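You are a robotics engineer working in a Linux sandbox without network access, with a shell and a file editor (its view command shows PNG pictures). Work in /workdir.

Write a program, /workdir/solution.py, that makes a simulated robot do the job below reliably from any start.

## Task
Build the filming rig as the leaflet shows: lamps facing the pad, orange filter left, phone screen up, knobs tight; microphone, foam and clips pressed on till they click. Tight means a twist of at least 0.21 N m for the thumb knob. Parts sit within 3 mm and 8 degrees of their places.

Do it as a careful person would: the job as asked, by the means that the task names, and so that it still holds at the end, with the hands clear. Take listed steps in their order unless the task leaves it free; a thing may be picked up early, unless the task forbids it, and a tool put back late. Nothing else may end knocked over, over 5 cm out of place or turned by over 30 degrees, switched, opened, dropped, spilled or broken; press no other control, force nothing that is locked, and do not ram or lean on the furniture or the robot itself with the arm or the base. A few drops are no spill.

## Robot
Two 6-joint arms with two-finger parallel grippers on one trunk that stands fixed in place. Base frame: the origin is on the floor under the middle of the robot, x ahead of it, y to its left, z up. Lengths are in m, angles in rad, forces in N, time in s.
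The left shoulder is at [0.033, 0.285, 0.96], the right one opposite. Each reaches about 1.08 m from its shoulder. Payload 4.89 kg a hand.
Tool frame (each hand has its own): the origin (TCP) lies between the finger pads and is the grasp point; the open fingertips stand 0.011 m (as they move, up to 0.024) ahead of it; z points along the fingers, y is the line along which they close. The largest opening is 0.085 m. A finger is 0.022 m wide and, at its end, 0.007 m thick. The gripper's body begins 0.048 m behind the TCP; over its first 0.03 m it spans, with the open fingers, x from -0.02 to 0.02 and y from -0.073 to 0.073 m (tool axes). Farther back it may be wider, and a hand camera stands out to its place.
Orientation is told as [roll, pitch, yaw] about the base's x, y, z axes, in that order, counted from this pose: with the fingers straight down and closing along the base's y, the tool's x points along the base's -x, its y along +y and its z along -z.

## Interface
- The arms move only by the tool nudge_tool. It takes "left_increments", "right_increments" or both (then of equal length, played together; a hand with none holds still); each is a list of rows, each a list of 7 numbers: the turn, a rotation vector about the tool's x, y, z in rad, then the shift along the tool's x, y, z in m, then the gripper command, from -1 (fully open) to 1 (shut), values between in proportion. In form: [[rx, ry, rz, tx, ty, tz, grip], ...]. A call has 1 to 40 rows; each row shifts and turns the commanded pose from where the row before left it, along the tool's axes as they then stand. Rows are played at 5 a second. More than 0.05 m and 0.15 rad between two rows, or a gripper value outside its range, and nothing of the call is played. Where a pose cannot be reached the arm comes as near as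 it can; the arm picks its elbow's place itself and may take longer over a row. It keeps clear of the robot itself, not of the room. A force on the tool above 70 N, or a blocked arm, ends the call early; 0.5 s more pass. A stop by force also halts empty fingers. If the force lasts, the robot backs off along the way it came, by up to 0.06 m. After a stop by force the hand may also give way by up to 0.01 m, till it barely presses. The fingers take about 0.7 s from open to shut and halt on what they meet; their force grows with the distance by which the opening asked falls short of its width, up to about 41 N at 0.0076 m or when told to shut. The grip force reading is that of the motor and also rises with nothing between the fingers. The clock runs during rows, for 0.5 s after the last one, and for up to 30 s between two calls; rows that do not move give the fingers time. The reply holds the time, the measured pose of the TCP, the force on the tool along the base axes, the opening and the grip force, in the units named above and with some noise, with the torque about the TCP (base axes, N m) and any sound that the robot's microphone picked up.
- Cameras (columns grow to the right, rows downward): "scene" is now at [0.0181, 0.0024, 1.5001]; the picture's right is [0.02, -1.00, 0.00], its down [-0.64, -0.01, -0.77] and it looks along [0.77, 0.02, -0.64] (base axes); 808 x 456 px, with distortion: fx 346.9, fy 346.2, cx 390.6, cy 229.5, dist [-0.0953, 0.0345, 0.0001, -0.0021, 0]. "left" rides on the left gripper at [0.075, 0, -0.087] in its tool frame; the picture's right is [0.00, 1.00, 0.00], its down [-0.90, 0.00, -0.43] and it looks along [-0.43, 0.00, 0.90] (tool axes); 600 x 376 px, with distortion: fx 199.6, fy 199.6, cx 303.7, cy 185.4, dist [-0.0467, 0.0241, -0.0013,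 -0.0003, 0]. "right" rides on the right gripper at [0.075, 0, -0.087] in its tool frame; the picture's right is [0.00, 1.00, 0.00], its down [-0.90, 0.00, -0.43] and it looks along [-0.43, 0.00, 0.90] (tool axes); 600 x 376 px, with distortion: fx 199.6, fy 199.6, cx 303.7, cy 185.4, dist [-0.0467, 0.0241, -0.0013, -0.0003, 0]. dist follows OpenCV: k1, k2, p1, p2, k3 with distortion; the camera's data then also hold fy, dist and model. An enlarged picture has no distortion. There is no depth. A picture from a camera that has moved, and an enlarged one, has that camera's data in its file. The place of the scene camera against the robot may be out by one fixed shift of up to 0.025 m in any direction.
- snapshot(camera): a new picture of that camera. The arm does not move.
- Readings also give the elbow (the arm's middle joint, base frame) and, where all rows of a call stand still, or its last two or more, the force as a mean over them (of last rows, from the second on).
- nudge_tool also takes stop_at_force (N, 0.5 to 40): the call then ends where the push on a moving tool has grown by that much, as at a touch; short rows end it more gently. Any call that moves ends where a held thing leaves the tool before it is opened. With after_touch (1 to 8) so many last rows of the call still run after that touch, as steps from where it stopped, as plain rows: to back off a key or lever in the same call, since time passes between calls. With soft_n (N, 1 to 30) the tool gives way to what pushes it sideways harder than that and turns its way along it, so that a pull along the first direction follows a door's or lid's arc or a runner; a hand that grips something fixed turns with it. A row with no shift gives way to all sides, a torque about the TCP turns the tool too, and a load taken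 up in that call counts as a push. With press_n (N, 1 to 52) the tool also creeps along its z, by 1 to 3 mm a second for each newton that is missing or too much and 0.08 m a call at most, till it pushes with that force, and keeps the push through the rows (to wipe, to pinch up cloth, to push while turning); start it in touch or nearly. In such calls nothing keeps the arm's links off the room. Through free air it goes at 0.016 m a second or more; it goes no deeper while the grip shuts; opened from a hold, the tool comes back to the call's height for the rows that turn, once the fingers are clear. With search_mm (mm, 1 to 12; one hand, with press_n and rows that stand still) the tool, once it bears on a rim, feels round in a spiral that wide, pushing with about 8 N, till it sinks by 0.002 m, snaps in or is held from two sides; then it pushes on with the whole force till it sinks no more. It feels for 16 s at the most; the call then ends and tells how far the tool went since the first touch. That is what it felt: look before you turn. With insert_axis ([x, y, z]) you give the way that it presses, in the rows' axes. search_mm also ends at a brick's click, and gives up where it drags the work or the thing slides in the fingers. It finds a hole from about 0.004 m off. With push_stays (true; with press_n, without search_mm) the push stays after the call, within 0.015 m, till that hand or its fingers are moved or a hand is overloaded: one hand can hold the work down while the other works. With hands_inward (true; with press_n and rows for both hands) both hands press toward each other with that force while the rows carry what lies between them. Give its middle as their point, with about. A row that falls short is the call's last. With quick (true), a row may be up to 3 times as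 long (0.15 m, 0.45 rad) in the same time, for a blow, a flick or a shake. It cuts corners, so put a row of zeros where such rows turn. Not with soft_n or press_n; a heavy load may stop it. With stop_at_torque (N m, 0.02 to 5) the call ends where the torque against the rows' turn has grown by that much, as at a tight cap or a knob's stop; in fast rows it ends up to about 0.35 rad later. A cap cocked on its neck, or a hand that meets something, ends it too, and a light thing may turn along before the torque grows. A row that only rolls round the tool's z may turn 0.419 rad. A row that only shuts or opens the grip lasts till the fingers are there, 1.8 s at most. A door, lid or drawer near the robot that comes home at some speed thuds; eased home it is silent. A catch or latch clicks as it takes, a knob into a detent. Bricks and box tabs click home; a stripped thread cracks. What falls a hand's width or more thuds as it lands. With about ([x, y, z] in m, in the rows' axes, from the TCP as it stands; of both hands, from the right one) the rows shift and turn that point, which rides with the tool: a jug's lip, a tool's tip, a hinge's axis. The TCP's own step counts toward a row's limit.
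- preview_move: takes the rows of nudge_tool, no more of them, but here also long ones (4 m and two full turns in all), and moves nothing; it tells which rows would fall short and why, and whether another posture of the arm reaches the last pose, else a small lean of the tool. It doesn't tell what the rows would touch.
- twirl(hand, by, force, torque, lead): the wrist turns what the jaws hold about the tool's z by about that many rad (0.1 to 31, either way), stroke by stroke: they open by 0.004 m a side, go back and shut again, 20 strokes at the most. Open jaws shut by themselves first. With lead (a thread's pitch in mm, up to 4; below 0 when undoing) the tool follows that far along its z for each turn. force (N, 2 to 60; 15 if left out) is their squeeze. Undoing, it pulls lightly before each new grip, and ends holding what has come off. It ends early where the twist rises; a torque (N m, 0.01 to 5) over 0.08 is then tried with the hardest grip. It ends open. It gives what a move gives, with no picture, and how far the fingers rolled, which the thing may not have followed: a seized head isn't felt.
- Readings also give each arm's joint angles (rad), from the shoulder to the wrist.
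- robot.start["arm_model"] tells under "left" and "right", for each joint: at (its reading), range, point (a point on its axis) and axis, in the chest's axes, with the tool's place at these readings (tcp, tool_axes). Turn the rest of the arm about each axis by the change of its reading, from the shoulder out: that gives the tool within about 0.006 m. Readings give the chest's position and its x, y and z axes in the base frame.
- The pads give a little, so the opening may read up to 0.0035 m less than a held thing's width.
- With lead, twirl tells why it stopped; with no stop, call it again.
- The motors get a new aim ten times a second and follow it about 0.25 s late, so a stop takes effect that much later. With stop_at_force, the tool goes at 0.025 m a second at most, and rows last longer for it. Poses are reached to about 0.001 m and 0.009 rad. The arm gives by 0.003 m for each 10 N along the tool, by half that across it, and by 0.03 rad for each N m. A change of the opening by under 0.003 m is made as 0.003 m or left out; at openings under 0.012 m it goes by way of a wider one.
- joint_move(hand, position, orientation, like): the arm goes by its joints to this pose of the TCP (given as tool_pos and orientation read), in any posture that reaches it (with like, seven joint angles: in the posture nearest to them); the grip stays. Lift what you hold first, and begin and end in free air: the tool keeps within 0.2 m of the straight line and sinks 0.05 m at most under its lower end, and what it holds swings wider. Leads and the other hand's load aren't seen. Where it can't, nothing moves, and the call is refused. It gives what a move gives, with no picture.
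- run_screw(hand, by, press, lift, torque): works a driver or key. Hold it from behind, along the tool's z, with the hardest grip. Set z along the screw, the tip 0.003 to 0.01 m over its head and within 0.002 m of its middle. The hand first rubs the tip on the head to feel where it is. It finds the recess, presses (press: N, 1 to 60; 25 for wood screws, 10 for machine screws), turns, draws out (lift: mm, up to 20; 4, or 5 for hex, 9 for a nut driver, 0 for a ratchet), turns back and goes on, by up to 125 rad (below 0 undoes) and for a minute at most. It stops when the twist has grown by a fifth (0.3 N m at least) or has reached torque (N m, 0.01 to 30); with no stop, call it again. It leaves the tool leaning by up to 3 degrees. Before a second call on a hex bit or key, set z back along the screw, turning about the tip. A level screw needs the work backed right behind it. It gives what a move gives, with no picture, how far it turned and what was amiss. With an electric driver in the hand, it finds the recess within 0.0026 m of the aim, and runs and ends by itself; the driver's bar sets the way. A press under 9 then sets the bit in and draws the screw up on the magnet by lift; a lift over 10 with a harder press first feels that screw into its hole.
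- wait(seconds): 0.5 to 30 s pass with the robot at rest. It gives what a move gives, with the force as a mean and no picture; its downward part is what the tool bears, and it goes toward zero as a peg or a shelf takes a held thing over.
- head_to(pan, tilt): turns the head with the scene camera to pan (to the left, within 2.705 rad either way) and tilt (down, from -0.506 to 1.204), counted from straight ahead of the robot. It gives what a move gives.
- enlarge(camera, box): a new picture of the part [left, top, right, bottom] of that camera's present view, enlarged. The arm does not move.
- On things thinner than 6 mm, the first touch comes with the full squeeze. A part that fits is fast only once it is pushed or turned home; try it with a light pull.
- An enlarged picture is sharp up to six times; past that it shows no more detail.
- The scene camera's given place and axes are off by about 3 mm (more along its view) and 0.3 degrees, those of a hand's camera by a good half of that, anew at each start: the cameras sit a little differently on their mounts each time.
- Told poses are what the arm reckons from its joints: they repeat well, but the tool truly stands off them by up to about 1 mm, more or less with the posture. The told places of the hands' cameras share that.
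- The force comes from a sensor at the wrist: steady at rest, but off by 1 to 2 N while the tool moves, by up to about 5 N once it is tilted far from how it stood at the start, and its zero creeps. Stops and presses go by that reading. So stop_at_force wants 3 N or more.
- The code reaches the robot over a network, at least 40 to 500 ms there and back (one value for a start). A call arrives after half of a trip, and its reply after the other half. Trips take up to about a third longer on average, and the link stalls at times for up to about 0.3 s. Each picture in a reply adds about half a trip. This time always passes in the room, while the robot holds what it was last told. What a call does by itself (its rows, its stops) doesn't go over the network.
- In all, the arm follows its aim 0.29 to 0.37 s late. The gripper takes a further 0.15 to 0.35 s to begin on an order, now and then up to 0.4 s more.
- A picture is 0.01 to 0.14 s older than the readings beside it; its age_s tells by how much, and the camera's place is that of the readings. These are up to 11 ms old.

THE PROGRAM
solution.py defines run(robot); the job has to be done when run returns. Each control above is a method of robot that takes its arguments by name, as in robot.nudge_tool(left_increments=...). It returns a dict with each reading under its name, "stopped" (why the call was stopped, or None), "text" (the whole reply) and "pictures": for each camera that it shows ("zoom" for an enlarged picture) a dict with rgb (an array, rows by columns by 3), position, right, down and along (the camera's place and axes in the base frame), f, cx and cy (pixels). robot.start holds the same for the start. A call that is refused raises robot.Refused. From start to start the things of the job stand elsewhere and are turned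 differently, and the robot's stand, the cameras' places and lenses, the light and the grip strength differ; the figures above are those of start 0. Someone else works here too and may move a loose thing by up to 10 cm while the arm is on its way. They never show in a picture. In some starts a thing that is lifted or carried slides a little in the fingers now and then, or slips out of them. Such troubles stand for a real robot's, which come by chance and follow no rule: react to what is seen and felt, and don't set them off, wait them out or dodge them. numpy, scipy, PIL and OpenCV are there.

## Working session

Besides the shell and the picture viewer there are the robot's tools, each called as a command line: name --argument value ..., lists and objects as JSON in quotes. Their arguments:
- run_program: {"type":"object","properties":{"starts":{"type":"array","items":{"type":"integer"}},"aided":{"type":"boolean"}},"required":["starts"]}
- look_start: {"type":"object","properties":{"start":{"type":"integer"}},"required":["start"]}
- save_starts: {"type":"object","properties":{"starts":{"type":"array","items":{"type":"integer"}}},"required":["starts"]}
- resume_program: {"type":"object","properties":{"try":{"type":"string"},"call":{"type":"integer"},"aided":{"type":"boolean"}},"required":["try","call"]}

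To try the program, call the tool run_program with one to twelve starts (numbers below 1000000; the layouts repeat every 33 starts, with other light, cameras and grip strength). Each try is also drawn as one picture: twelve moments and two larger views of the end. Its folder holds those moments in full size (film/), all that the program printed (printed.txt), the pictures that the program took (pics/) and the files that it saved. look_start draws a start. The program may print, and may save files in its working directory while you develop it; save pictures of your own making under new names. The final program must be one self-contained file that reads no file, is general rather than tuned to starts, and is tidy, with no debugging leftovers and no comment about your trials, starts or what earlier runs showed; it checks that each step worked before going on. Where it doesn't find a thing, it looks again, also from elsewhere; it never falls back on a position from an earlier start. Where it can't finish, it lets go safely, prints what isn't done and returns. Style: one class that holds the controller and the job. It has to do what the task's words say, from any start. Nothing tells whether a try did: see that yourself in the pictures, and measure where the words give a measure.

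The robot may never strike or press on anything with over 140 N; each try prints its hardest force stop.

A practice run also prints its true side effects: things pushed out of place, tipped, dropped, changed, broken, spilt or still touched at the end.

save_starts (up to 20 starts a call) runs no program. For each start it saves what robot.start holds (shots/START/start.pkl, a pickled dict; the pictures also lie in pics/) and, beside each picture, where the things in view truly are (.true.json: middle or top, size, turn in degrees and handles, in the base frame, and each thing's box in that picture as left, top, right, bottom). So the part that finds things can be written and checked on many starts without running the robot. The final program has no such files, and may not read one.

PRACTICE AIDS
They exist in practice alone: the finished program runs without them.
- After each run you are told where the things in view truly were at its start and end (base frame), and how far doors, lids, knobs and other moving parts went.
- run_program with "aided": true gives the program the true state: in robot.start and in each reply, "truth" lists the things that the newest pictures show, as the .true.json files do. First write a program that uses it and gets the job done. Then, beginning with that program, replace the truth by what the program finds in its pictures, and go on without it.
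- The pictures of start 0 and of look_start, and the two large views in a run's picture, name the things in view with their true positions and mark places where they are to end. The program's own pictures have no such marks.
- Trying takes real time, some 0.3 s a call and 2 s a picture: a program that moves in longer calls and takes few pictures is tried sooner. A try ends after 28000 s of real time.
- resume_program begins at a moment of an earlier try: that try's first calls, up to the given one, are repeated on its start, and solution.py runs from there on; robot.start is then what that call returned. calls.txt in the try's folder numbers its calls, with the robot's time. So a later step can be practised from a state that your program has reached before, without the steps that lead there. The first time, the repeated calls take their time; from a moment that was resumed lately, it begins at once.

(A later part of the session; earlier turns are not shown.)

```bash
cd /workdir; cat src/n_plan.py; sed -n 1,250p src/o_act.py
```

```text
    # ------------------------------------------------------------ planning

    def jaw_room(self, hand, thing, T, tools, gap):
        """How near the hand, that far open, comes to anything on its way to these grips on a part at that pose."""
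        poses = np.concatenate([tools @ pose(-back * Z) for back in (0, 0.012, 0.025, APPROACH)])
        obstacles = self.obstacles(thing) + [Record(shape=thing.shape, pose=T)]
        return self.clearance(hand, poses, hand_balls(min(gap, FULL_OPEN)), obstacles, 5 * MM).reshape(4, -1).min(0)

    def crowding(self, hand, thing, state, tools, width):
        """What the nearness of other things adds to the cost of these grips."""
        poses = np.concatenate([shifted(tools, way) for way in state.ways])
        shut = self.clearance(hand, poses, hand_balls(width), self.obstacles(thing), 5 * MM).reshape(len(state.ways), -1).min(0)
        narrow, wide = (self.jaw_room(hand, thing, state.pose, tools, width + 2 * margin) for margin in (state.margin, 7 * MM))
        reached = reach_room(hand.name, tools @ pose(-APPROACH * Z)) > 0.002
        costs = 0.25 * np.clip(1 - shut / (4 * MM), 0, 1) + 0.25 * np.clip(1 - np.minimum(wide, shut + MM) / (2 * MM), 0, 1)
        return np.where(reached & (np.minimum(shut, narrow) > 0.9 * MM), costs, np.inf)

    def parking(self, thing, ups):
        """Poses with one of these sides up in which the part could be set down on free ground, each with what it costs."""
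        grid = np.array(list(product(np.arange(self.front + 0.05, self.middle[0] + 0.14, 0.01),
                                     self.middle[1] + np.arange(-0.52, 0.53, 0.01), [TABLE])))
        size, level = min(thing.shape.radius, 0.06), np.ones(len(grid), bool)
        for tray in self.fixtures[:2]:
            inside = (tray.shape.high - np.abs(place(inv(tray.pose), grid)))[:, :2].min(1)
            grid[inside > 0, 2], level = MAT, level & (np.abs(inside) > 0.8 * size + 0.005)
        points = np.vstack([place(other.pose, np.vstack([other.shape.edge, other.shape.skin])) for other in self.obstacles(thing)])
        crowd = cKDTree(points[points[:, 2] > MAT + 0.5 * MM, :2])
        room = crowd.query(grid[:, :2])[0] - size
        level &= (np.abs(place(inv(self.base.pose), grid)) > self.base.shape.high + size + 0.01)[:, :2].any(1)
        costs = (10 * np.clip(0.055 - room, 0, 1) + 0.5 * np.linalg.norm(grid - thing.pose[:3, 3], axis=1)
                 + 0.7 * (grid[:, 0] - self.front))
        costs[~level | (room < 0.012)] = np.inf
        turns, found = ways_to_lie(ups, thing.kind.turns, 30), []
        while len(turns) and costs.min() < np.inf and len(found) < 7 * len(turns):
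            spot = grid[costs.argmin()]
            found += [(T, costs.min()) for T in resting(thing.shape, turns, spot, spot[2])
                      if crowd.query(place(T, thing.shape.edge)[:, :2])[0].min() > 6 * MM]
            costs[np.linalg.norm((grid - spot) * [0.7, 1, 0], axis=1) < 0.1] = np.inf
        return found

    def plan(self, thing, goal, way, parking=()):
        """The cheapest chain of moves that takes the part to the goal, which it enters against that way.

        Gives its cost and its first move, or None for that if there is none.
        """
        kind, hands = thing.kind, list(self.hands.values())
        lifted = [0 * Z, LIFT * Z]
        states = [Record(pose=thing.pose, ways=lifted, margin=3.5 * MM, extra=0.0),
                  Record(pose=goal, ways=[0 * Z, way / 2, way, way + HOVER * Z], margin=2 * MM, extra=0.0)]
        states += [Record(pose=T, ways=lifted, margin=3.5 * MM, extra=REGRIP + cost) for T, cost in parking]
        costs = np.array([[ease(hand.name, kind, state.pose, state.ways[::len(state.ways) - 1]) for state in states] for hand in hands], np.float32)
        for k, state in enumerate(states):
            if k != 1:
                costs[:, k] += headroom(kind, state.pose)
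        best, checked = costs.min(2), np.zeros(costs.shape, bool)
        for _ in range(400):
            cost, moves = cheapest(best, np.array([state.extra for state in states]) + 1e-3, 1)
            open_ends = [(h, a, b) for h, g, *ends in moves for a, b in (ends, ends[::-1]) if not checked[h, a, costs[h, a, :, g].argmin(), g]]
            if not open_ends:
                break
            for h, a, b in open_ends:
                promise = np.where(checked[h, a], np.inf, costs[h, a] + best[h, b])
                likes, grips = np.unravel_index(np.argsort(promise, None)[:min(80, np.isfinite(promise).sum())], promise.shape)
                for width in np.unique(kind.widths[grips]):
                    like, grip = likes[kind.widths[grips] == width], grips[kind.widths[grips] == width]
                    costs[h, a, like, grip] += self.crowding(hands[h], thing, states[a], states[a].pose @ kind.grips[like, grip], width)
                checked[h, a, likes, grips], best[h, a] = True, costs[h, a].min(0)
        if open_ends or not moves:
            return np.inf, None
        h, grip, _, end = moves[0]
        take, leave = (kind.grips[costs[h, k, :, grip].argmin(), grip] for k in (0, end))
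        return cost, Record(hand=hands[h], grip=take, width=kind.widths[grip], last=end == 1,
                            target=states[end].pose @ leave @ inv(take), count=len(moves))

    # ------------------------------------------------------------ taking and giving

    def widest_gap(self, hand, thing, tool, width, margins):
        """The widest opening that the surroundings allow for this grip."""
        gaps = np.minimum(width + 2 * MM * np.array(margins), FULL_OPEN)
        rooms = np.array([self.jaw_room(hand, thing, thing.pose, tool[None], gap)[0] for gap in gaps])
        return gaps[np.argmax(rooms >= min(rooms.max(), 2.5 * MM))]

    def pick(self, thing, move):
        """Takes the part by the planned grip and lifts it."""
        hand, shape = move.hand, thing.shape
        tool = thing.pose @ move.grip
        self.clear_way(hand)
        self.set_gap(hand, self.widest_gap(hand, thing, tool, move.width, (10, 7, 5, 3.5)))
        self.travel(hand, tool @ pose(-APPROACH * Z))
        view = self.shoot(hand, place(thing.pose, shape.middle), shape.radius + 0.005)
        T, support = refine(shape, thing.pose, [view], [0.002, 0.002, 0.0005, 0.01, 0.01, 0.02], self.others(thing))
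        log("pick", thing.kind.name, hand.name, "gap %.1f" % (1000 * hand.gap), "support %.2f" % support, moved(thing.pose, T, shape)); show("pick", [view], [(shape, T)])  #D
        if support < 0.65 * thing.support:
            raise Trouble("it is not where it was")
        thing.pose, tool = T, T @ move.grip
        self.settle(hand, tool @ pose(-APPROACH * Z), -tool[:3, 2], within=0.45 * MM)
        hand.engaged = -tool[:3, 2]
        if not self.creep(hand, tool, 7, 0.004):
            raise Trouble("the fingers met something on their way")
        self.set_gap(hand, move.width - 0.005 if thing.kind.name == "foam" else 0)
        if not -0.007 < self.opening(hand) - move.width < 0.002 or self.opening(hand) < 0.002:
            raise Trouble("the fingers did not close on it")
        hand.load, hand.hold, hand.width, hand.engaged = thing, inv(move.grip), self.opening(hand), Z
        if not self.creep(hand, shifted(hand.aim, LIFT * Z), 20, 0.005):
            raise Trouble("it is stuck")
        hand.engaged = None
        self.measure_hold(hand)

    def measure_hold(self, hand):
        """Finds how the part sits in the hand, which is in free air. It may have slid and turned between the pads."""
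        shape = hand.load.shape
        if hand.load.kind.name == "foam":
            across = hand.hold[1, :3]
            shape = make_shape([(shape.corners + np.outer(shape.corners @ across, across) * (self.opening(hand) / 0.03 - 1), "red")])
        view = self.shoot(hand, place(hand.aim @ hand.hold, shape.middle), shape.radius + 0.012, past_load=False)
        pads = view.tool @ pose((tip_reach(hand.width) - 0.006) * Z)
        fits = [refine(shape, T, [view], [0.0015, 0.0005, 0.0015, 0.012, 0.04, 0.012], (),
                       view.tool[:3, :3], place(inv(T), pads[:3, 3]))
                for T in [view.tool @ hand.hold, *wander(shape, view.tool @ hand.hold, [view], pads, [0.01, 0, 0.01, 0, 0.5, 0])]]
        T, support = fits[0] if fits[0][1] > 0.75 else fits[np.argmax([fit[1] + 0.12 * (k == 0) for k, fit in enumerate(fits)])]
        log("hold", np.array([f[1] for f in fits]), moved(hand.hold, inv(view.tool) @ T, shape), "open %.1f" % (1000 * self.opening(hand))); show("hold", [view], [(shape, T)])  #D
        if self.opening(hand) < max(hand.gap + 0.5 * MM, 1.5 * MM) and support < 0.6:
            self.lose(hand)
            raise Trouble("it slipped out of the fingers")
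        hand.hold, hand.width = inv(view.tool) @ T, self.opening(hand)

    def lose(self, hand):
        """Notes that the part is gone from the hand and has to be looked for around here."""
        hand.load.pose, hand.load.hint, hand.load = None, hand.aim[:3, 3].copy(), None

    def release(self, hand):
        """Lets go of the part where it is and draws the hand back."""
        thing, hand.load = hand.load, None
        thing.pose, hand.engaged = self.measured(hand) @ hand.hold, -hand.aim[:3, 2]
        self.set_gap(hand, self.widest_gap(hand, thing, hand.aim, self.opening(hand) + MM, (7, 5, 3.5, 2)))
        self.draw_back(hand)

    def draw_back(self, hand):
        """Takes the hand back into free air the way it came."""
        if hand.engaged is not None:
            self.play(hand, line(hand.aim, shifted(hand.aim, APPROACH * hand.engaged), 0.012))
            hand.engaged = None
            self.reckon(hand)

    def suits(self, hand, targets, ways):
        """Which of these poses of the held part the hand can reach, with room for itself, when shifted by each of the ways."""
        good = np.ones(len(targets), bool)
        for way in ways:
            tools = shifted(targets, way) @ inv(hand.hold)
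            good &= (reach_room(hand.name, tools) > 0) & (tools[:, 2, 2] < -0.2)
            good[good] = self.clearance(hand, tools[good], hand_balls(hand.width), far=5 * MM) > 0
        return good

    def put_down(self, hand, target=None):
        """Sets the held part down in that pose or, if the hand can't, in the best other one."""
        thing = hand.load
        if target is None or not self.suits(hand, target[None], [0.5 * MM * Z, 0.015 * Z])[0]:
            options = self.parking(thing, thing.kind.stands) + [(T, cost + 3) for T, cost in self.parking(thing, thing.kind.ups)]
            targets = np.concatenate([T @ like_turns(thing.kind.turns) for T, _ in options])
            costs = np.repeat([cost for _, cost in options], thing.kind.turns) + (targets @ inv(hand.hold))[:, 2, 2]
            order = np.argsort(costs)
            batches = (batch[self.suits(hand, batch, [0.5 * MM * Z, 0.015 * Z])] for batch in np.array_split(targets[order], len(order) // 100 + 1))
            target = next((batch[0] for batch in batches if len(batch)), None)
        if target is None:
            T = hand.aim @ hand.hold
            target = resting(thing.shape, T[None, :3, :3], place(options[0][0], thing.shape.middle), MAT)[0]
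        self.travel(hand, shifted(target, 0.015 * Z) @ inv(hand.hold))
        self.measure_hold(hand)
        tool = target @ inv(hand.hold)
        self.travel(hand, shifted(tool, 0.012 * Z))
        self.creep(hand, shifted(tool, -3 * MM * Z), 4, MM)
        log("PUT", offset(self, hand, target))  #D
        self.release(hand)

    # ------------------------------------------------------------ fitting

    def relocate(self, thing, T):
        """Notes a new pose of a part, which what is built on it shares."""
        for other in self.things:
            if other.host is thing:
                self.relocate(other, T @ inv(thing.pose) @ other.pose)
        thing.pose = T

    def peek(self, hand, tool, host, point, radius):
        """Measures the host around that point, looking past the held part from two sides with the tool turned as given."""
        around = (point - place(tool @ hand.hold, hand.load.shape.middle)) * [1, 1, 0]
        offsets = np.array(list(product(*[np.arange(-3, 4) * 0.018] * 2, (0.012, 0.03, 0.055))))
        poses = shifted(np.tile(tool, (len(offsets), 1, 1)), around + offsets)
        poses = poses[reach_room(hand.name, poses) > 0.002]
        poses = poses[self.clearance(hand, poses, self.outline(hand)) > 7 * MM]
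        others, sigma = self.others(host), np.array([0.002, 0.002, 0.001, 0.006, 0.006, 0.01])
        if len(poses) > 1:
            insights = np.array([insight(host.shape, host.pose, self.imagine(hand, T, point, radius), others, point) for T in poses])
            spreads = np.linalg.inv(insights[:, None] + insights + np.diag(sigma ** -2.0))[..., [0, 1, 2], [0, 1, 2]] @ [1, 1, 0.3]
            away = np.linalg.norm(poses[:, :3, 3] - tool[:3, 3] - around, axis=1)
            costs = np.log(spreads) + 3 * (away[:, None] + away) + 9 * np.eye(len(poses))
            views = []
            for T in poses[list(np.unravel_index(costs.argmin(), costs.shape))]:
                self.travel(hand, T)
                views.append(self.shoot(hand, point, radius))
            log("  peek spread %.2f" % (1000 * np.sqrt(spreads.flat[costs.argmin()])))  #D
        else:
            views = self.look_around(hand, point, radius + 0.02, 0.22, 2, 0.3)
        T, support = refine(host.shape, host.pose, views, sigma, others, pivot=place(inv(host.pose), point))
        log("host", host.kind.name, len(views), "support %.2f" % support, "d", 1000 * (place(T @ inv(host.pose), point) - point), "r", np.degrees(rotvec(T[:3, :3] @ host.pose[:3, :3].T)), "lean", np.degrees(T[:2, 2])); show("host", views, [(host.shape, T)], others)  #D
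        if support < 0.45:
            raise Trouble("the rig is not where it was")
        self.relocate(host, T)

    def seat(self, spot):
        """Where the part of that place is to end, and the way from there to where it is free."""
        host = spot.host.part.pose
        T = host @ spot.at
        if spot.posts:
            left, right = (place(post.part.pose, 0.1505 * Z) for post in spot.posts)
            T = pose((left + right) / 2, turn_onto(T[:3, 0], (right - left) * [1, 1, 0]) @ T[:3, :3])
        return T, host[:3, :3] @ spot.way

    def best_like(self, hand, spot, like):
        """Of the part's like turns in its seat, the one nearest to the given one that suits the way it is held."""
        (seat, way), likes = self.seat(spot), like_turns(hand.load.kind.turns)
        likes = likes[self.suits(hand, seat @ likes, [unit(way) * 1.5 * MM, way, way + HOVER * Z])]
        if not len(likes):
            self.put_down(hand)
            raise Trouble("it has to be gripped anew", look=False)
        return likes[np.abs(likes - like).sum((1, 2)).argmin()]

    def insert(self, hand, spot, like):
        """Guides the held part into its seat. Where it is stopped short, it looks again and then feels around."""
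        thing, host = hand.load, spot.host.part
        radius = 0.05 if spot.posts else max(0.05, thing.shape.high[:2].max() + 0.02)
        rings = [size * MM * rot(np.radians(bearing) * Z) @ X for size in (0.8, 1.6) for bearing in (0, 180, 60, 240, 120, 300)]
        for number, aside in enumerate([0 * Z, 0 * Z] + rings):
            like = self.best_like(hand, spot, like)
            seat, way = self.seat(spot)
            if number in (0, 1, 8):
                marks = [(post.part, place(post.part.pose, 0.16 * Z)) for post in spot.posts]
                for mark, point in marks or [(host, seat[:3, 3] + way[2] * Z)]:
                    self.peek(hand, shifted(seat @ like, way + HOVER * Z) @ inv(hand.hold), mark, point, radius)
                seat, way = self.seat(spot)
            target = shifted(seat @ like, host.pose[:3, :3] @ aside)
            for _ in range(4):
                hold = hand.hold
                self.travel(hand, shifted(target, way + HOVER * Z) @ inv(hold))
                self.measure_hold(hand)
                if np.abs(place(hold, thing.shape.corners) - place(hand.hold, thing.shape.corners)).max() < 3 * MM:
                    break
                self.best_like(hand, spot, like)
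            tool, out = target @ inv(hand.hold), unit(way)
            self.settle(hand, shifted(tool, way + HOVER * Z), Z, hand.hold[:3, 3])
            if spot.kind == "lamp":
                self.creep(hand, shifted(hand.aim, -(HOVER + 3 * MM) * Z), 4, MM)
                tool[2, 3] = hand.aim[2, 3] - 0.4 * MM
                self.play(hand, [shifted(tool, way)], 3)
            for force in (6, 14):
                if force == 6:
                    self.creep(hand, shifted(tool, -0.008 * out), force + 2 * (spot.kind == "lamp"), 1.3 * MM)
                else:
                    self.play(hand, [], 1, press_n=10, search_mm=3, insert_axis=(-out @ hand.aim[:3, :3]).tolist())
                    log("SEARCH", [l for l in self.reply["text"].splitlines() if not l.startswith(("left_", "right_", "chest", "head"))])  #D
                short = ((self.measured(hand) @ hand.hold)[:3, 3] - target[:3, 3]) @ out
                log("IN", number, force, "short %.1f" % (1000 * short), offset(self, hand, target))  #D
                if short < spot.slack:
                    return like
            self.play(hand, line(hand.aim, shifted(hand.aim, way - (short - MM) * out), 0.004), 0)
            self.play(hand, line(hand.aim, shifted(tool, way + HOVER * Z), 0.004))
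        self.put_down(hand)
        raise Trouble("it does not go in")

    def push(self, hand, force):
        """Presses straight down with that force, and eases off again."""
        self.creep(hand, shifted(hand.aim, -force * 0.7 * MM * Z), force, MM)
        log("PUSHED", force, self.reading(hand, "ft_force"))  #D
        self.play(hand, line(hand.aim, self.measured(hand), 0.003))

    def press_home(self, hand, thing, force):
        """Presses on the top of a part that stands in its seat, with the shut fingers."""
        top = place(thing.pose, thing.shape.high * Z)
        tools = np.array([pose(top, rot(yaw * Z) @ rot(tilt * Y) @ DOWN) @ pose(-tip_reach(0) * Z - 0.008 * np.sign(tilt) * X)
                          for tilt in np.radians([0, 15, -15, 30, -30, 45, -45]) for yaw in np.radians(np.arange(0, 360, 30))])
        tools = tools[reach_room(hand.name, shifted(tools, 0.015 * Z)) > 0.002]
        tools = tools[self.clearance(hand, tools, hand_balls(0), self.obstacles(thing)) > MM]
        if not len(tools):
            raise Trouble("the fingers can't get at it")
        self.set_gap(hand, 0)
        self.travel(hand, shifted(tools[0], 0.015 * Z))
        self.creep(hand, shifted(tools[0], -0.005 * Z), 5, 1.3 * MM)
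        self.push(hand, force)
        self.play(hand, line(hand.aim, shifted(tools[0], 0.03 * Z), 0.01))

    def stroke(self, hand, knob):
        """The longest turn that the hand can give the knob with little tilt, as tool poses around its rim's middle."""
        rim, best = pose(place(knob.pose, KNOB_RIM)), []
        for tilt in np.radians([0, 10, -10, 20, -20, 30, -30, 40, -40, 50, -50]):
            grip = pose(turn=rot(tilt * Y) @ DOWN) @ pose((6 * MM - tip_reach(0.032)) * Z)
            poses = np.array([pose(turn=rot(-yaw * Z)) @ grip for yaw in np.arange(0, 4 * np.pi, STROKE_STEP)])
            free = np.min([reach_room(hand.name, rim @ poses @ pose(-back * Z)) for back in (0, APPROACH)], 0) > 0.004
            free &= self.clearance(hand, rim @ poses, hand_balls(KNOB_GAP), self.obstacles(knob)) > MM
            ends = np.flatnonzero(np.r_[True, ~free, True])
            longest = np.diff(ends).argmax()
            arc = poses[ends[longest]:ends[longest + 1] - 1]
            if len(arc) > len(best) and len(best) < 14:
                best = arc[max(0, len(arc) // 2 - 15):][:31]
        return best

    def twist(self, hand, knob):
        """The torque on the tool about the knob's axis."""
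        lever = self.measured(hand)[:3, 3] - knob.pose[:3, 3]
        return (self.reading(hand, "ft_torque") + np.cross(lever, self.reading(hand, "ft_force")))[2]

    def tighten(self, knob):
        """Runs a knob that sits on its stud down stroke by stroke, and turns it on in small steps till it is tight."""
        hand, arc = max(((hand, self.stroke(hand, knob)) for hand in self.hands.values()),
                        key=lambda pair: len(pair[1]) and min(len(pair[1]), 14) - 5 * pair[1][0][2, 2] + 0.01 * len(pair[1]))
        if len(arc) < 5:
            raise Trouble("the hand has no room to turn it")
        log("stroke", hand.name, len(arc), np.degrees(angle(arc[0][:3, 2], -Z)))  #D
        self.clear_way(hand)
        self.set_gap(hand, KNOB_GAP)
        self.travel(hand, pose(place(knob.pose, KNOB_RIM)) @ arc[0] @ pose(-APPROACH * Z))
        turned, seen, snug = 0.0, -np.inf, False
        while turned < 3 * THREAD:
            if turned > seen + 6:
```

```bash
cd /workdir; sed -n 251,440p src/o_act.py; cat sm.py dbg.py
```

```text
                view, seen = self.shoot(hand, place(knob.pose, knob.shape.middle), 0.025), turned
                T, support = refine(knob.shape, knob.pose, [view], [0.001, 0.001, 0.002, 0.005, 0.005, 1e-4], self.others(knob))
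                log("knob", "turned %.1f support %.2f" % (turned, support), moved(knob.pose, T, knob.shape), 1000 * T[:3, 3]); show("knob", [view], [(knob.shape, T)])  #D
                if support < 0.5:
                    raise Trouble("it is not on its stud")
                knob.pose = T
            poses, done = pose(place(knob.pose, KNOB_RIM)) @ arc, 0
            hand.engaged = -poses[0][:3, 2]
            self.settle(hand, poses[0], hand.engaged, within=0.6 * MM)
            idle = self.twist(hand, knob)
            self.set_gap(hand, 0)
            if not snug:
                snug = not self.play(hand, poses[1:], stop_at_torque=0.12)
                done = np.abs(poses - hand.aim).max((1, 2)).argmin()
            twists = [0.0]
            while snug and done < len(arc) - 1 and min(twists[-2:]) < TIGHT and twists[-1] < 1.3 * TIGHT and len(twists) < 40:
                step = np.clip(TIGHT - twists[-1], 0.02, 0.08)
                axis = pose(knob.pose[:3, 3])
                self.play(hand, [axis @ pose(turn=rot(-step * Z)) @ inv(axis) @ hand.aim], 3)
                twists.append(self.twist(hand, knob) - idle)
                done += step / STROKE_STEP
                snug = len(twists) < 6 or max(twists) > 0.09
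            log("  stroke", "done %.1f" % done, snug, np.array(twists), "open %.1f" % (1000 * self.opening(hand)))  #D
            hand.engaged = -hand.aim[:3, 2]
            self.set_gap(hand, KNOB_GAP)
            if twists[-1] >= TIGHT:
                return self.draw_back(hand)
            turned += done * STROKE_STEP
            knob.pose = shifted(knob.pose, -done * STROKE_STEP * LEAD * Z * (not snug))
            self.play(hand, poses[int(done):0:-1], 0)
        raise Trouble("it does not get tight")

    def in_seat(self, thing, spot, views):
        """Whether the views show the part in its seat."""
        T, support = refine(thing.shape, thing.pose, views, [0.001, 0.001, 0.002, 0.02, 0.02, 0.02], self.others(thing))
        seat = self.seat(spot)[0]
        shift = place(T, thing.shape.middle * Z) - place(seat, thing.shape.middle * Z)
        turn = np.linalg.norm(rotvec((inv(seat @ like_turns(thing.kind.turns)) @ T)[:, :3, :3]), axis=1).min()
        turn = angle(T[:3, 2], seat[:3, 2]) if thing.kind.turns == ROUND else turn
        log("RESULT", spot.name, len(views), "%.2f" % support, 1000 * shift, "%.1f deg" % np.degrees(turn)); show("result", views, [(thing.shape, T)], self.others(thing))  #D
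        thing.pose = T
        return support > 0.4 and np.linalg.norm(shift) < 2.5 * MM and turn < np.radians(5)

    def fit(self, hand, spot, like):
        """Puts the held part into its place, makes it fast and checks that it sits there."""
        thing, host, clicks = hand.load, spot.host.part, self.clicks
        self.insert(hand, spot, like)
        if spot.kind in CLICKING and self.clicks == clicks:
            self.set_gap(hand, 0)
            self.push(hand, 24)
        slid = spot.kind in CLICKING and self.clicks > clicks
        self.release(hand)
        if slid:
            thing.pose[:3, 3] = self.seat(spot)[0][:3, 3]
        point = place(thing.pose, thing.shape.middle)
        for force in (28, 34, 40):
            if spot.kind in CLICKING and self.clicks == clicks:
                self.press_home(hand, thing, force)
                thing.pose[:3, 3] = self.seat(spot)[0][:3, 3]
        if not self.in_seat(thing, spot, [self.shoot(hand, point, thing.shape.radius + 0.02)]):
            views = self.look_around(hand, point, thing.shape.radius + 0.03, max(0.19, 2 * thing.shape.radius), 3)
            self.relocate(host, refine(host.shape, host.pose, views, [0.002, 0.002, 0.001, 0.006, 0.006, 0.01], self.others(host))[0])
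            if not self.in_seat(thing, spot, views):
                raise Trouble("it does not sit in its place", look=False)
        thing.host, spot.part = host, thing
        spot.fast = spot.kind != "knob" and (spot.kind not in CLICKING or self.clicks > clicks)

    # ------------------------------------------------------------ the job

    def holder(self, thing):
        return next((hand for hand in self.hands.values() if hand.load is thing), None)

    def choose(self, spots, turn):
        """The next of these places to fill, with the part for it; the turn steps through the other choices."""
        things = [thing for thing in self.loose() if thing.kind.name in [spot.kind for spot in spots]]
        costs = {}
        for (i, thing), (j, spot) in product(enumerate(things), enumerate(spots)):
            if thing.kind.name == spot.kind and self.holder(thing):
                return thing, spot
            if thing.kind.name == spot.kind and thing.pose is not None:
                seat, way = self.seat(spot)
                costs[i, j] = min(self.plan(thing, seat, way)[0], 3) + np.linalg.norm(seat[:3, 3] - thing.pose[:3, 3])
        if not costs:
            raise Trouble("its part can't be found")
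        order = sorted(costs, key=lambda pair: 1.01 * costs[pair] + costs.get((1 - pair[0], 1 - pair[1]), 0))
        i, j = order[turn % len(order)]
        return things[i], spots[j]

    def set_aside(self, thing):
        """Moves a loose part that is in the way to free ground."""
        self.inspect(thing)
        up = max(all_ups(thing.kind), key=lambda way: thing.pose[2, :3] @ way)
        options = [option for option in self.parking(thing, [up]) if np.linalg.norm((option[0] - thing.pose)[:3, 3]) > 0.06]
        for target, _ in sorted(options, key=lambda option: option[1])[:40]:
            move = self.plan(thing, target, LIFT * Z)[1]
            if move:
                self.pick(thing, move)
                return self.put_down(move.hand, move.target)
        raise Trouble("another part is in the way")

    def neighbours(self, thing, T, within):
        """The other loose parts that come that near to a part at that pose, the nearest first."""
        points = place(T, np.vstack([thing.shape.edge, thing.shape.skin]))
        gaps = [(gap_to(other.shape, other.pose, points, 0.0).min(), other) for other in self.loose()
                if other is not thing and other.pose is not None and not self.holder(other)]
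        return [other for gap, other in sorted(gaps, key=lambda pair: pair[0]) if gap < within]

    def bring(self, thing, spot):
        """Takes a part to its place, by way of regrips where it needs them."""
        if self.holder(thing):
            self.measure_hold(self.holder(thing))
            return self.fit(self.holder(thing), spot, np.eye(4))
        for other in self.neighbours(thing, self.seat(spot)[0], 4 * MM):
            self.set_aside(other)
        for _ in range(5):
            self.inspect(thing)
            seat, way = self.seat(spot)
            cost, move = self.plan(thing, seat, way)
            if cost > 2:
                cost, move = self.plan(thing, seat, way, self.parking(thing, thing.kind.stands))
            if move is None:
                crowd = self.neighbours(thing, thing.pose, 0.04) + self.neighbours(thing, seat, 0.04)
                if not crowd:
                    raise Trouble("no grip serves")
                self.set_aside(crowd[0])
                continue
            log("PLAN", spot.name, "%.2f" % cost, move.hand.name, move.count, "tilt", np.degrees([angle((T @ move.grip)[:3, 2], -Z) for T in (thing.pose, move.target)]), "w", 1000 * move.width)  #D
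            self.pick(thing, move)
            if move.last:
                return self.fit(move.hand, spot, inv(seat) @ move.target)
            self.put_down(move.hand, move.target)
        raise Trouble("it can't be stood up")

    def free_hands(self):
        """After a mishap, takes the hands back into free air and notes what they have lost."""
        for hand in self.hands.values():
            if hand.load and self.opening(hand) < 1.5 * MM:
                self.lose(hand)
            if hand.engaged is not None and not hand.load and hand.gap < self.opening(hand) + 2 * MM:
                self.set_gap(hand, self.opening(hand) + 0.008)
            self.draw_back(hand)

    def work_on(self, step):
        """Does one step of the leaflet. Tells whether it is done."""
        mishaps, look = 0, False
        while mishaps < 8 and not all(spot.fast for spot in step):
            if checkpoint(self, step[0].kind): raise SystemExit  #D
            try:
                if look or self.base is None:
                    self.take_stock()
                look, empty = False, [spot for spot in step if spot.part is None]
                unfinished = [spot for spot in step if spot.part and not spot.fast]
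                if unfinished:
                    self.make_fast(unfinished[0])
                elif empty:
                    self.bring(*self.choose(empty, mishaps // 2))
            except (Trouble, self.robot.Refused) as trouble:
                log("TROUBLE", step[0].kind, trouble)  #D
                mishaps, look, self.reason = mishaps + 1, getattr(trouble, "look", True), str(trouble)
                self.free_hands()
        return mishaps < 8

    def make_fast(self, spot):
        if spot.kind != "knob":
            raise Trouble("it gives no click", look=False)
        self.tighten(spot.part)
        spot.fast = True

    def build(self):
        """Works through the leaflet as far as it gets, takes the hands away and tells what is left undone."""
        all(self.work_on(step) for step in self.steps)
        for hand in self.hands.values():
            try:
                if hand.load:
                    self.put_down(hand)
                self.follow(hand, PARKED[hand.name])
            except (Trouble, self.robot.Refused) as trouble:
                print(f"The {hand.name} hand stays where it is, as {trouble}.")
        undone = [spot.name for step in self.steps for spot in step if not spot.fast]
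        print(f"Not done, as {self.reason}: {', '.join(undone)}." if undone else "The rig is built.")


def run(robot):
    RigBuilder(robot).build()
"""sm.py RUN: anomalies of all logs of a run"""
import sys,glob,re
def nums(s): return [float(x) for x in re.findall(r'-?\d+\.?\d*',s)]
for f in sorted(glob.glob(f'/workdir/logs/{sys.argv[1]}*.log'),key=lambda f:(f.split('_')[0],int(f.split('start')[1][:-4]))):
    L=open(f).read().splitlines(); out=[]; kind=''; res=0; tries=0
    for l in L:
        m=re.match(r'\s*(\d+)\s+(\d+) +(.*)',l)
        if not m: out.append(l[:160]); continue
        n,t=m[1],m[3]; bad=False
        if t.startswith('PLAN'): kind=t[5:].split(' 0.')[0].split(' 1.')[0][:14]; bad=not re.search(r'(left|right) 1 tilt',t)
        elif t.startswith(('TROUBLE','PUT','Traceback','rig ')): bad=True
        elif t.startswith('inspect'):
            v=nums(t.split(' d [')[1]); bad=nums(t)[0]<.7 or max(map(abs,v[:3]))>9
        elif t.startswith('pick'): v=nums(t.split('support')[1]); bad=v[0]<.7 or max(map(abs,v[1:4]))>2.5
        elif t.startswith('hold'): v=nums(t.split(' d [')[1]); bad=nums(t)[0]<.78 or max(map(abs,v[:3]))>1.5 or max(map(abs,v[3:6]))>2
        elif t.startswith('host'): v=nums(t.split('support')[1]); bad=v[0]<.65 or max(map(abs,v[1:4]))>2.5
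        elif t.startswith('IN '): v=nums(t); bad=v[2]>1.9
        elif t.startswith('RESULT'): v=nums(t); res+=1; bad=v[1]<.65 or max(map(abs,v[2:5]))>1.6 or v[5]>2.5
        elif t.startswith('PUSHED'): bad=nums(t)[0]>24
        elif t.startswith('base'): bad=nums(t)[0]<.7
        elif t.startswith('stock'): bad=len(t)<25
        elif t.startswith('play'):
            h=re.search(r'heard=(.*?)( \w+=|$)',t); s=re.search(r'stopped=(.*)',t)
            bad=bool(h and not re.fullmatch(r"[\[\]' ]*(a )?(snap|click)[^,]*",h[1])) or bool(s and 'FORCE' not in s[1] and 'torque' not in s[1])
            t=re.sub(r'miss .* F ','F ',t)
        if bad: out.append(f'{n} [{kind}] '+re.sub(r' +',' ',t)[:int(sys.argv[2]) if len(sys.argv)>2 else 140])
    p=f.replace('logs','runs')[:-4]+'/printed.txt'
    try: p=open(p).read().strip()[-100:]
    except OSError: p='(running)'
    print('==',f.split('/')[-1][:-4],'results',res,'|',' '.join(L[-1].split()[:2]),L[-1].split('real')[-1] if 'real' in L[-1] else '','|',p)
    lim=int(sys.argv[3]) if len(sys.argv)>3 else 22
    for o in out[:lim]: print('  ',o)
    if len(out)>lim: print('   ... %d more'%(len(out)-lim))
# executed after the sources in dev runs: logging, overlays, checkpoints
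import os,pickle,time,json,traceback,re
_TRUTH=[]; _LOG=None; _N=[0]; _CALLS=[0]; _T=[0.0]; _T0=time.time(); TRY=os.path.basename(os.getcwd())
def log(*a):
    global _LOG
    if _LOG is None: _LOG=open(f'/workdir/logs/{TRY}.log' if 'start' in TRY else os.devnull,'w',buffering=1)
    print('%4d %5.0f'%(_CALLS[0],_T[0]),*[('%.2f'%x if isinstance(x,float) else x) for x in a],file=_LOG)
def moved(A,B,shape):
    return 'd %s r %s'%(((place(B,shape.middle)-place(A,shape.middle))*1000).round(1),np.degrees(rotvec(B[:3,:3]@A[:3,:3].T)).round(1))
def lying(T,shape):
    return 'at %s up %s low %.1f'%((place(T,shape.middle)*1000).round(),T[2,:3].round(2),1000*place(T,shape.corners)[:,2].min())
def offset(b,hand,target):
    T=inv(target)@b.measured(hand)@hand.hold
    return 'off %s r %s F %s'%((T[:3,3]*1000).round(1),np.degrees(rotvec(T[:3,:3])).round(1),np.round(b.reply.get(hand.name+'_mean force',b.reply[hand.name+'_ft_force']),1))
def brief(b,hand,goal):
    M=b.measured(hand); r=b.reply
    extra=[k+'='+str(v).replace('the force on the tool changed by as much as was asked','FORCE').replace("; the commanded pose now lies on the row's line, as far along as the tool got",'') for k,v in r.items() if v and not k.startswith(('left','right','chest','head','stopped in')) and k not in('text','pictures','time_s','truth')]
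    return 'miss %s %s F %s open %.1f %s'%(((M[:3,3]-goal[:3,3])*1000).round(1),np.degrees(rotvec(M[:3,:3]@goal[:3,:3].T)).round(1),np.round(r[hand.name+'_ft_force'],1),1000*r[hand.name+'_opening'],' '.join(extra))
def show(tag,views,things,others=()):
    if 'start' not in TRY: return
    os.makedirs('ov',exist_ok=True)
    for k,view in enumerate(views):
        im=np.ascontiguousarray(view.rgb[...,::-1])
        for j,(sh,T) in enumerate(things):
            i=visible_edges(sh,T,view,others)
            for u,v in project(view,place(T,sh.edge[i]))[0]: cv2.circle(im,(int(u*8),int(v*8)),8,((0,255,0),(255,0,255))[j%2],-1,cv2.LINE_AA,3)
        cv2.putText(im,'%s %d %s'%(TRY,_CALLS[0],tag),(3,14),0,.5,(0,0,0),3); cv2.putText(im,'%s %d %s'%(TRY,_CALLS[0],tag),(3,14),0,.5,(0,255,255))
        cv2.imwrite('ov/%04d_%s%d.jpg'%(_CALLS[0],tag,k),im,[1,88])
    if _TRUTH: json.dump(_TRUTH[-len(views)-2*(tag=='survey'):],open('ov/%04d_%s.json'%(_CALLS[0],tag),'w'))
    if tag!='knob': pickle.dump(([dict(rgb=cv2.imencode('.png',v.rgb)[1],pose=v.pose,f=v.f,centre=v.centre,tool=v.tool,blockers=[T for _,T in v.blockers]) for v in views],[T for _,T in things]),open('ov/%04d_%s.pkl'%(_CALLS[0],tag),'wb'))
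class _P(pickle.Pickler):
    def persistent_id(s,o): return s.ids.get(id(o))
def _table(b):
    t={'kind:'+n:k for n,k in b.kinds.items()}; t.update({'shape:'+n:k.shape for n,k in b.kinds.items()}); t.update({'model:'+n:k for n,k in b.models.items()}); return t
def checkpoint(b,name):
    log('==== checkpoint',name,'real %.0f cpu %.0f'%(time.time()-_T0,time.process_time()))
    if 'start' not in TRY: return
    os.makedirs('ck',exist_ok=True)
    p=_P(open('ck/%d.pkl'%_CALLS[0],'wb')); p.ids={id(v):k for k,v in _table(b).items()}
    p.dump({k:v for k,v in vars(b).items() if k not in('robot','kinds','models')})
    return name==(open('/workdir/stopat').read().strip() if os.path.exists('/workdir/stopat') else None)
def restore(b,f):
    t=_table(b); u=type('U',(pickle.Unpickler,),dict(persistent_load=lambda s,k:t[k]))(open(f,'rb')); vars(b).update(u.load())
class Proxy:
    def __init__(s,r): s.r=r; s.start=r.start; s.Refused=r.Refused
    def __getattr__(s,n):
        def f(**k):
            _CALLS[0]+=1; r=getattr(s.r,n)(**k); _T[0]=r.get('time_s',_T[0])
            m=re.findall(r'(?im)^.*(?:sound|heard|click|thud|crack).*$',r['text'])
            if 'truth' in r and n=='enlarge': _TRUTH.append([t for t in r['truth']]); del _TRUTH[:-20]
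            if m: log('   HEARD',[x[:200] for x in m])
            return r
        return f
def run(robot):
    R=json.load(open('/workdir/resume.json')) if os.path.exists('/workdir/resume.json') else {}
    s=TRY.split('start')[-1]
    try:
        if s in R and robot.start.get('time_s',1)>0:
            b=RigBuilder.__new__(RigBuilder); b.robot=Proxy(robot); b.kinds,b.models=part_kinds(),fixture_shapes()
            restore(b,'/workdir/runs/%s/ck/%d.pkl'%tuple(R[s])); _CALLS[0]=R[s][1]
            for st,new in zip(b.steps,leaflet_steps()):
                for a,c in zip(st,new): vars(a).update({k:v for k,v in vars(c).items() if k not in('host','part','posts','fast')})
        else: b=RigBuilder(Proxy(robot))
        b.build()
        checkpoint(b,'end')
    except SystemExit: pass
    except Exception:
        log(traceback.format_exc()); print(traceback.format_exc()[-300:])
```

```bash
cd /workdir; sed -i "s/elif t.startswith('hold'): v=/elif t.startswith('holder'): bad=False\n        elif t.startswith('hold'): v=/" sm.py; python sm.py 021 170 45
```

```text
== 021_start0 results 2 | 451 1162  878 cpu 314 | ue filter, left upright, right upright, bridge, left knob, right knob, phone, left clip, right clip.
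   56 [pad] play left 6 {} F [0.6 0.4 1.3] open 28.7 stopped=stopped in row 4 (left hand): the held thing left the tool; the commanded pose is now the measured one
   56 [pad] TROUBLE pad it slipped in the fingers
   88 [pad] rig [0.68 0.68] d [-2.3 3. -0.8] r [ 0.1 -0. 0. ]
   93 [pad] hold [0.36 0.5 0.27 0. ] d [-11.8 0. -6.6] r [ 0. 51.5 0. ] open 0.0
   93 [pad] TROUBLE pad it slipped out of the fingers
   125 [pad] rig [0.68 0.67] d [-0.6 2.9 -0.8] r [ 0.1 -0. 0.2]
   170 [microphone] hold [0.82 0.89 0.88 0.67] d [1.6 0. 1.7] r [-0.1 -0.4 -0. ] open 17.7
   179 [microphone] IN 0 6 short 14.7 off [-1.2 -1.2 14.7] r [-0.5 -0.1 -0.3] F [ 0.7 -0.4 -0.1]
   180 [microphone] play right 1 {'press_n': 10, 'search_mm': 3, 'insert_axis': [-0.25912611186884543, 0.0038856690916145163, 0.9658356794628395]} F [-0.3 -0.5 1.1] open 17.7 stopped=stopped
   180 [microphone] IN 0 14 short 2.0 off [-1.3 -2. 2. ] r [-0.3 0.1 0.1] F [ 0.9 -0.8 3.9]
   197 [foam] play right 1 {} F [0.3 0.9 0.5] open 22.8 stopped=stopped in row 1 (right hand): the held thing left the tool; the commanded pose is now the measured one
   197 [foam] TROUBLE foam the fingers did not close on it
   229 [foam] rig [0.74 0.77] d [ 2.1 0.2 -1.6] r [ 0.1 -0.1 0.3]
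   233 [foam] stock foam 
   233 [foam] TROUBLE foam its part can't be found
   265 [foam] rig [0.68 0.68] d [-2.7 2.7 -0.8] r [ 0.1 -0.1 0. ]
   269 [foam] stock foam 
   269 [foam] TROUBLE foam its part can't be found
   301 [foam] rig [0.8 0.81] d [-0.6 1.5 -0.4] r [ 0.1 -0. -0.1]
   305 [foam] stock foam 
   305 [foam] TROUBLE foam its part can't be found
   337 [foam] rig [0.71 0.7 ] d [-0.8 3.1 -0.4] r [ 0.1 -0. 0.1]
   341 [foam] stock foam 
   341 [foam] TROUBLE foam its part can't be found
   373 [foam] rig [0.65 0.69] d [-3.3 2.5 -0.5] r [ 0.1 -0. 0.5]
   377 [foam] stock foam 
   377 [foam] TROUBLE foam its part can't be found
   409 [foam] rig [0.77 0.78] d [-0.9 1.4 -0.3] r [ 0.1 -0. -0. ]
   413 [foam] stock foam 
   413 [foam] TROUBLE foam its part can't be found
   445 [foam] rig [0.67 0.66] d [-0.4 3. -0.7] r [ 0.1 -0. 0.2]
   449 [foam] stock foam 
   449 [foam] TROUBLE foam its part can't be found
== 021_start3 results 6 | 595 1614  948 cpu 270 | ue filter, left upright, right upright, bridge, left knob, right knob, phone, left clip, right clip.
   58 [pad] IN 0 6 short 5.1 off [0.3 0.2 5.1] r [-0.2 -0.1 -0.2] F [ 0.1 -0.8 0.6]
   59 [pad] play left 1 {'press_n': 10, 'search_mm': 3, 'insert_axis': [0.008467935223117467, 0.003400919917711558, 0.9999583630415669]} F [0.2 0.4 0.7] open 58.1 stopped=stopped in 
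   85 [microphone] IN 0 6 short 4.2 off [ 0.3 -0.2 4.2] r [ 0. -0.1 -0.1] F [ 0.3 -0.8 1. ]
   86 [microphone] IN 0 14 short 3.1 off [1.2 0.7 3.1] r [ 0.2 0.3 -0.4] F [ 0.2 -1.3 7.5]
   102 [foam] play right 1 {} F [-0.5 -0.7 -0.2] open 26.3 stopped=stopped in row 1 (right hand): the held thing left the tool; the commanded pose is now the measured one
   103 [foam] play right 9 {'stop_at_force': 20} F [-0.7 -0.7 -0.4] open 30.0 stopped=stopped in row 3 (right hand): the held thing left the tool; the commanded pose is now the measure
   103 [foam] TROUBLE foam it slipped in the fingers
   135 [foam] rig [0.64 0.64] d [-0.7 0.2 0.1] r [-0.1 -0.1 0.4]
   140 [foam] hold [0.79 1. 0.84 1. ] d [ 1.7 -0.1 1.2] r [-0. 0.5 -0. ] open 25.5
   147 [foam] hold [0.36 0.51 0.53 0.47] d [-2. -0.2 14.4] r [ 0.1 -43.3 0. ] open 28.5
   149 [foam] hold [0.61 0.53 0.73 0.5 ] d [ 3.4 -0.1 -5.6] r [ 0. -6.4 0. ] open 29.6
   151 [foam] hold [0.65 0.48 0.51 0.55] d [-0.6 -0.3 0.2] r [0.1 0.5 0. ] open 29.6
   160 [foam] IN 0 6 short 17.2 off [ 0.4 -0.2 17.2] r [-0.3 0.1 0.1] F [-3.8 -2.4 -1.6]
   161 [foam] IN 0 14 short 11.9 off [ 0.5 1.5 11.9] r [ 0.6 0.7 -2.8] F [-4.4 -2.9 6.3]
   169 [foam] hold [0.43 0.5 0.55 0.45] d [-0.8 0.1 -0.8] r [-0. -0.5 -0. ] open 29.6
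   175 [foam] IN 1 6 short 11.2 off [-0. -0.1 11.2] r [0.6 0.1 0.2] F [-4.1 -2.6 -0.1]
   176 [foam] IN 1 14 short 9.1 off [ 0.8 -1.4 9.1] r [ 0.6 0.1 -1.9] F [-4.2 -2.3 6.2]
   180 [foam] hold [0.38 0.74 0.48 0.54] d [ 9.5 -0. -1. ] r [ -0. -12.9 -0. ] open 29.6
   182 [foam] hold [0.66 0.7 0.73 0.6 ] d [0.8 0.1 0.3] r [-0. -0. 0.] open 29.6
   184 [foam] PUT off [ 1.7 -1.9 0.1] r [-0.2 -0.4 -0. ] F [ 0.6 -0.4 0.2]
   186 [foam] TROUBLE foam it has to be gripped anew
   209 [foam] IN 0 6 short 15.8 off [-0.4 0.5 15.8] r [-0.2 -0.1 0.1] F [-1.8 -0.6 0.8]
   210 [foam] play right 1 {'press_n': 10, 'search_mm': 3, 'insert_axis': [-0.2648992170194708, -0.0016900758399325002, 0.9642746229503949]} F [-0.4 -0.3 0.2] open 29.6 stopped=stopped
   226 [left lamp] hold [0.97 0.97 0.94 0.98] d [-2. -0.1 -0.2] r [-0.3 -0.2 0.1] open 40.0
   268 [right lamp] IN 0 6 short 19.4 off [ 1.5 19.4 0.4] r [ 0.2 -0.3 0. ] F [-3.1 1.4 -0.2]
   269 [right lamp] play right 1 {'press_n': 10, 'search_mm': 3, 'insert_axis': [0.002356175138658022, -0.9999812054114113, 0.005660146875887708]} F [-0.8 -2. -1. ] open 40.0 stopped=stopped
   295 [right battery] IN 0 6 short 24.0 off [-0.4 -0.2 24. ] r [-0.1 0. 0.1] F [-0.1 -0.5 0.4]
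   296 [right battery] play right 1 {'press_n': 10, 'search_mm': 3, 'insert_axis': [0.002938229640537753, 0.0036809894528671352, 0.9999889085001027]} F [-0.7 -0.6 0.6] open 10.7 stopped=stopped
   299 [right battery] RESULT right battery 1 0.95 [-0.42 -2.08 -0.99] 0.7 deg
   306 [left battery 2] TROUBLE battery no free way for the arm
   337 [left battery 2] rig [0.68 0.66] d [-0.3 -1.5 -0.7] r [-0.2 -0.1 -0.2]
   347 [left battery 2] TROUBLE battery no free way for the arm
   378 [left battery 2] rig [0.75 0.72] d [-1.7 -0.1 -0.7] r [-0.2 -0.1 0.5]
   388 [left battery 2] TROUBLE battery no free way for the arm
   419 [left battery 2] rig [0.7 0.66] d [-1. 2.5 -1.1] r [-0.2 -0.1 0.5]
   429 [left battery 2] TROUBLE battery no free way for the arm
   460 [left battery 2] rig [0.76 0.72] d [-1.5 0.6 -0.4] r [-0.2 -0.1 0.2]
   470 [left battery 2] TROUBLE battery no free way for the arm
   501 [left battery 2] rig [0.73 0.7 ] d [-1.5 0. -0.3] r [-0.2 -0.1 0.3]
   511 [left battery 2] TROUBLE battery no free way for the arm
   542 [left battery 2] rig [0.73 0.72] d [-1.1 0.3 -0.8] r [-0.2 -0. 0.5]
   552 [left battery 2] TROUBLE battery no free way for the arm
   583 [left battery 2] rig [0.75 0.73] d [-1.4 0.4 -0.6] r [-0.2 -0.1 0.4]
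   593 [left battery 2] TROUBLE battery no free way for the arm
== 021_start7 results 7 | 238 561  335 cpu 64 | 
   44 [] inspect pad support 0.69 of [0.69 0.68] d [0.2 1.4 0.7] r [ 0.1 -0.1 0.1] at [869. 327. 755.] up [ 0. -0. 1.] low 748.6
   58 [pad] hold [0.98 0.98 0.98 0.98] d [ 0. -0. 2.4] r [ 0. 0.3 -0.1] open 58.0
   67 [pad] IN 0 6 short 5.5 off [-0.4 0.6 5.5] r [ 0. -0.1 -0.2] F [-0.3 -0.4 0.8]
   68 [pad] play left 1 {'press_n': 10, 'search_mm': 3, 'insert_axis': [0.0037570702560478326, 0.0019989708312204845, 0.99999094422835]} F [-0.4 -1.4 1.3] open 58.0 stopped=stopped i
   99 [microphone] IN 0 6 short 15.2 off [-0.4 0. 15.2] r [ 0. -0.2 0.1] F [ 0.1 -0.4 -0.2]
   100 [microphone] play right 1 {'press_n': 10, 'search_mm': 3, 'insert_axis': [0.0012817992184434221, 0.0030381766918329673, 0.999994563221797]} F [0.3 0. 1.3] open 18.1 stopped=stopped in
   121 [foam] hold [0.63 0.8 0.94 0.76] d [-1.6 0.1 8.6] r [-0. 2.8 0. ] open 29.6
   125 [foam] IN 0 6 short 13.1 off [ 0.2 0.3 13.1] r [-0.1 0. 0.2] F [-0.3 -0.1 0.1]
   126 [foam] play right 1 {'press_n': 10, 'search_mm': 3, 'insert_axis': [0.03985302048068463, 0.0012451889332760115, 0.999204776941687]} F [0. 0.2 1.3] open 29.6 stopped=stopped in r
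   174 [left lamp] hold [0.96 0.97 0.97 0.75] d [-0.2 0.3 0.8] r [-0.4 -3. 0.4] open 32.5
== 021_start26 results 7 | 277 781  430 cpu 75 | 
   60 [pad] IN 0 6 short 3.8 off [-0.2 0.1 3.8] r [-0.4 0. 0.1] F [-1.7 -0.9 0.2]
   144 [right lamp] hold [0.76 0.99 0.64 0.99] d [ 1.3 -0.1 1.2] r [-0.1 -3. -0. ] open 39.9
   152 [right lamp] IN 0 6 short 17.7 off [-0.7 17.7 2.8] r [ 0.2 0.2 -0.1] F [-1.8 -0.1 0.2]
   153 [right lamp] play left 1 {'press_n': 10, 'search_mm': 3, 'insert_axis': [-0.0012641871559012049, -0.9999957612473358, -0.002622845438886223]} F [-0.9 0.3 0.7] open 39.9 stopped=stoppe
   189 [left battery 3] PLAN left battery 3.35 left 2 tilt [30.18 60. ] w 26.70
   193 [left battery 3] pick battery left gap 46.7 support 0.94 d [-2.6 2.8 0.4] r [ 0. 0.1 -0.6]
   204 [left battery 3] PUT off [ 0.1 -0.4 -1.3] r [ 0.2 -0. 0.2] F [-0.7 -1.7 4.2]
   235 [right battery ] PLAN right battery 3.19 left 2 tilt [44.96 45. ] w 26.70
   239 [right battery ] pick battery left gap 46.7 support 0.99 d [1.1 2.6 0.3] r [ 0.1 -0.1 -0.1]
   248 [right battery ] PUT off [-0.1 0.5 0.8] r [-0.1 0.1 0. ] F [ 0. -1.4 3.1]
```

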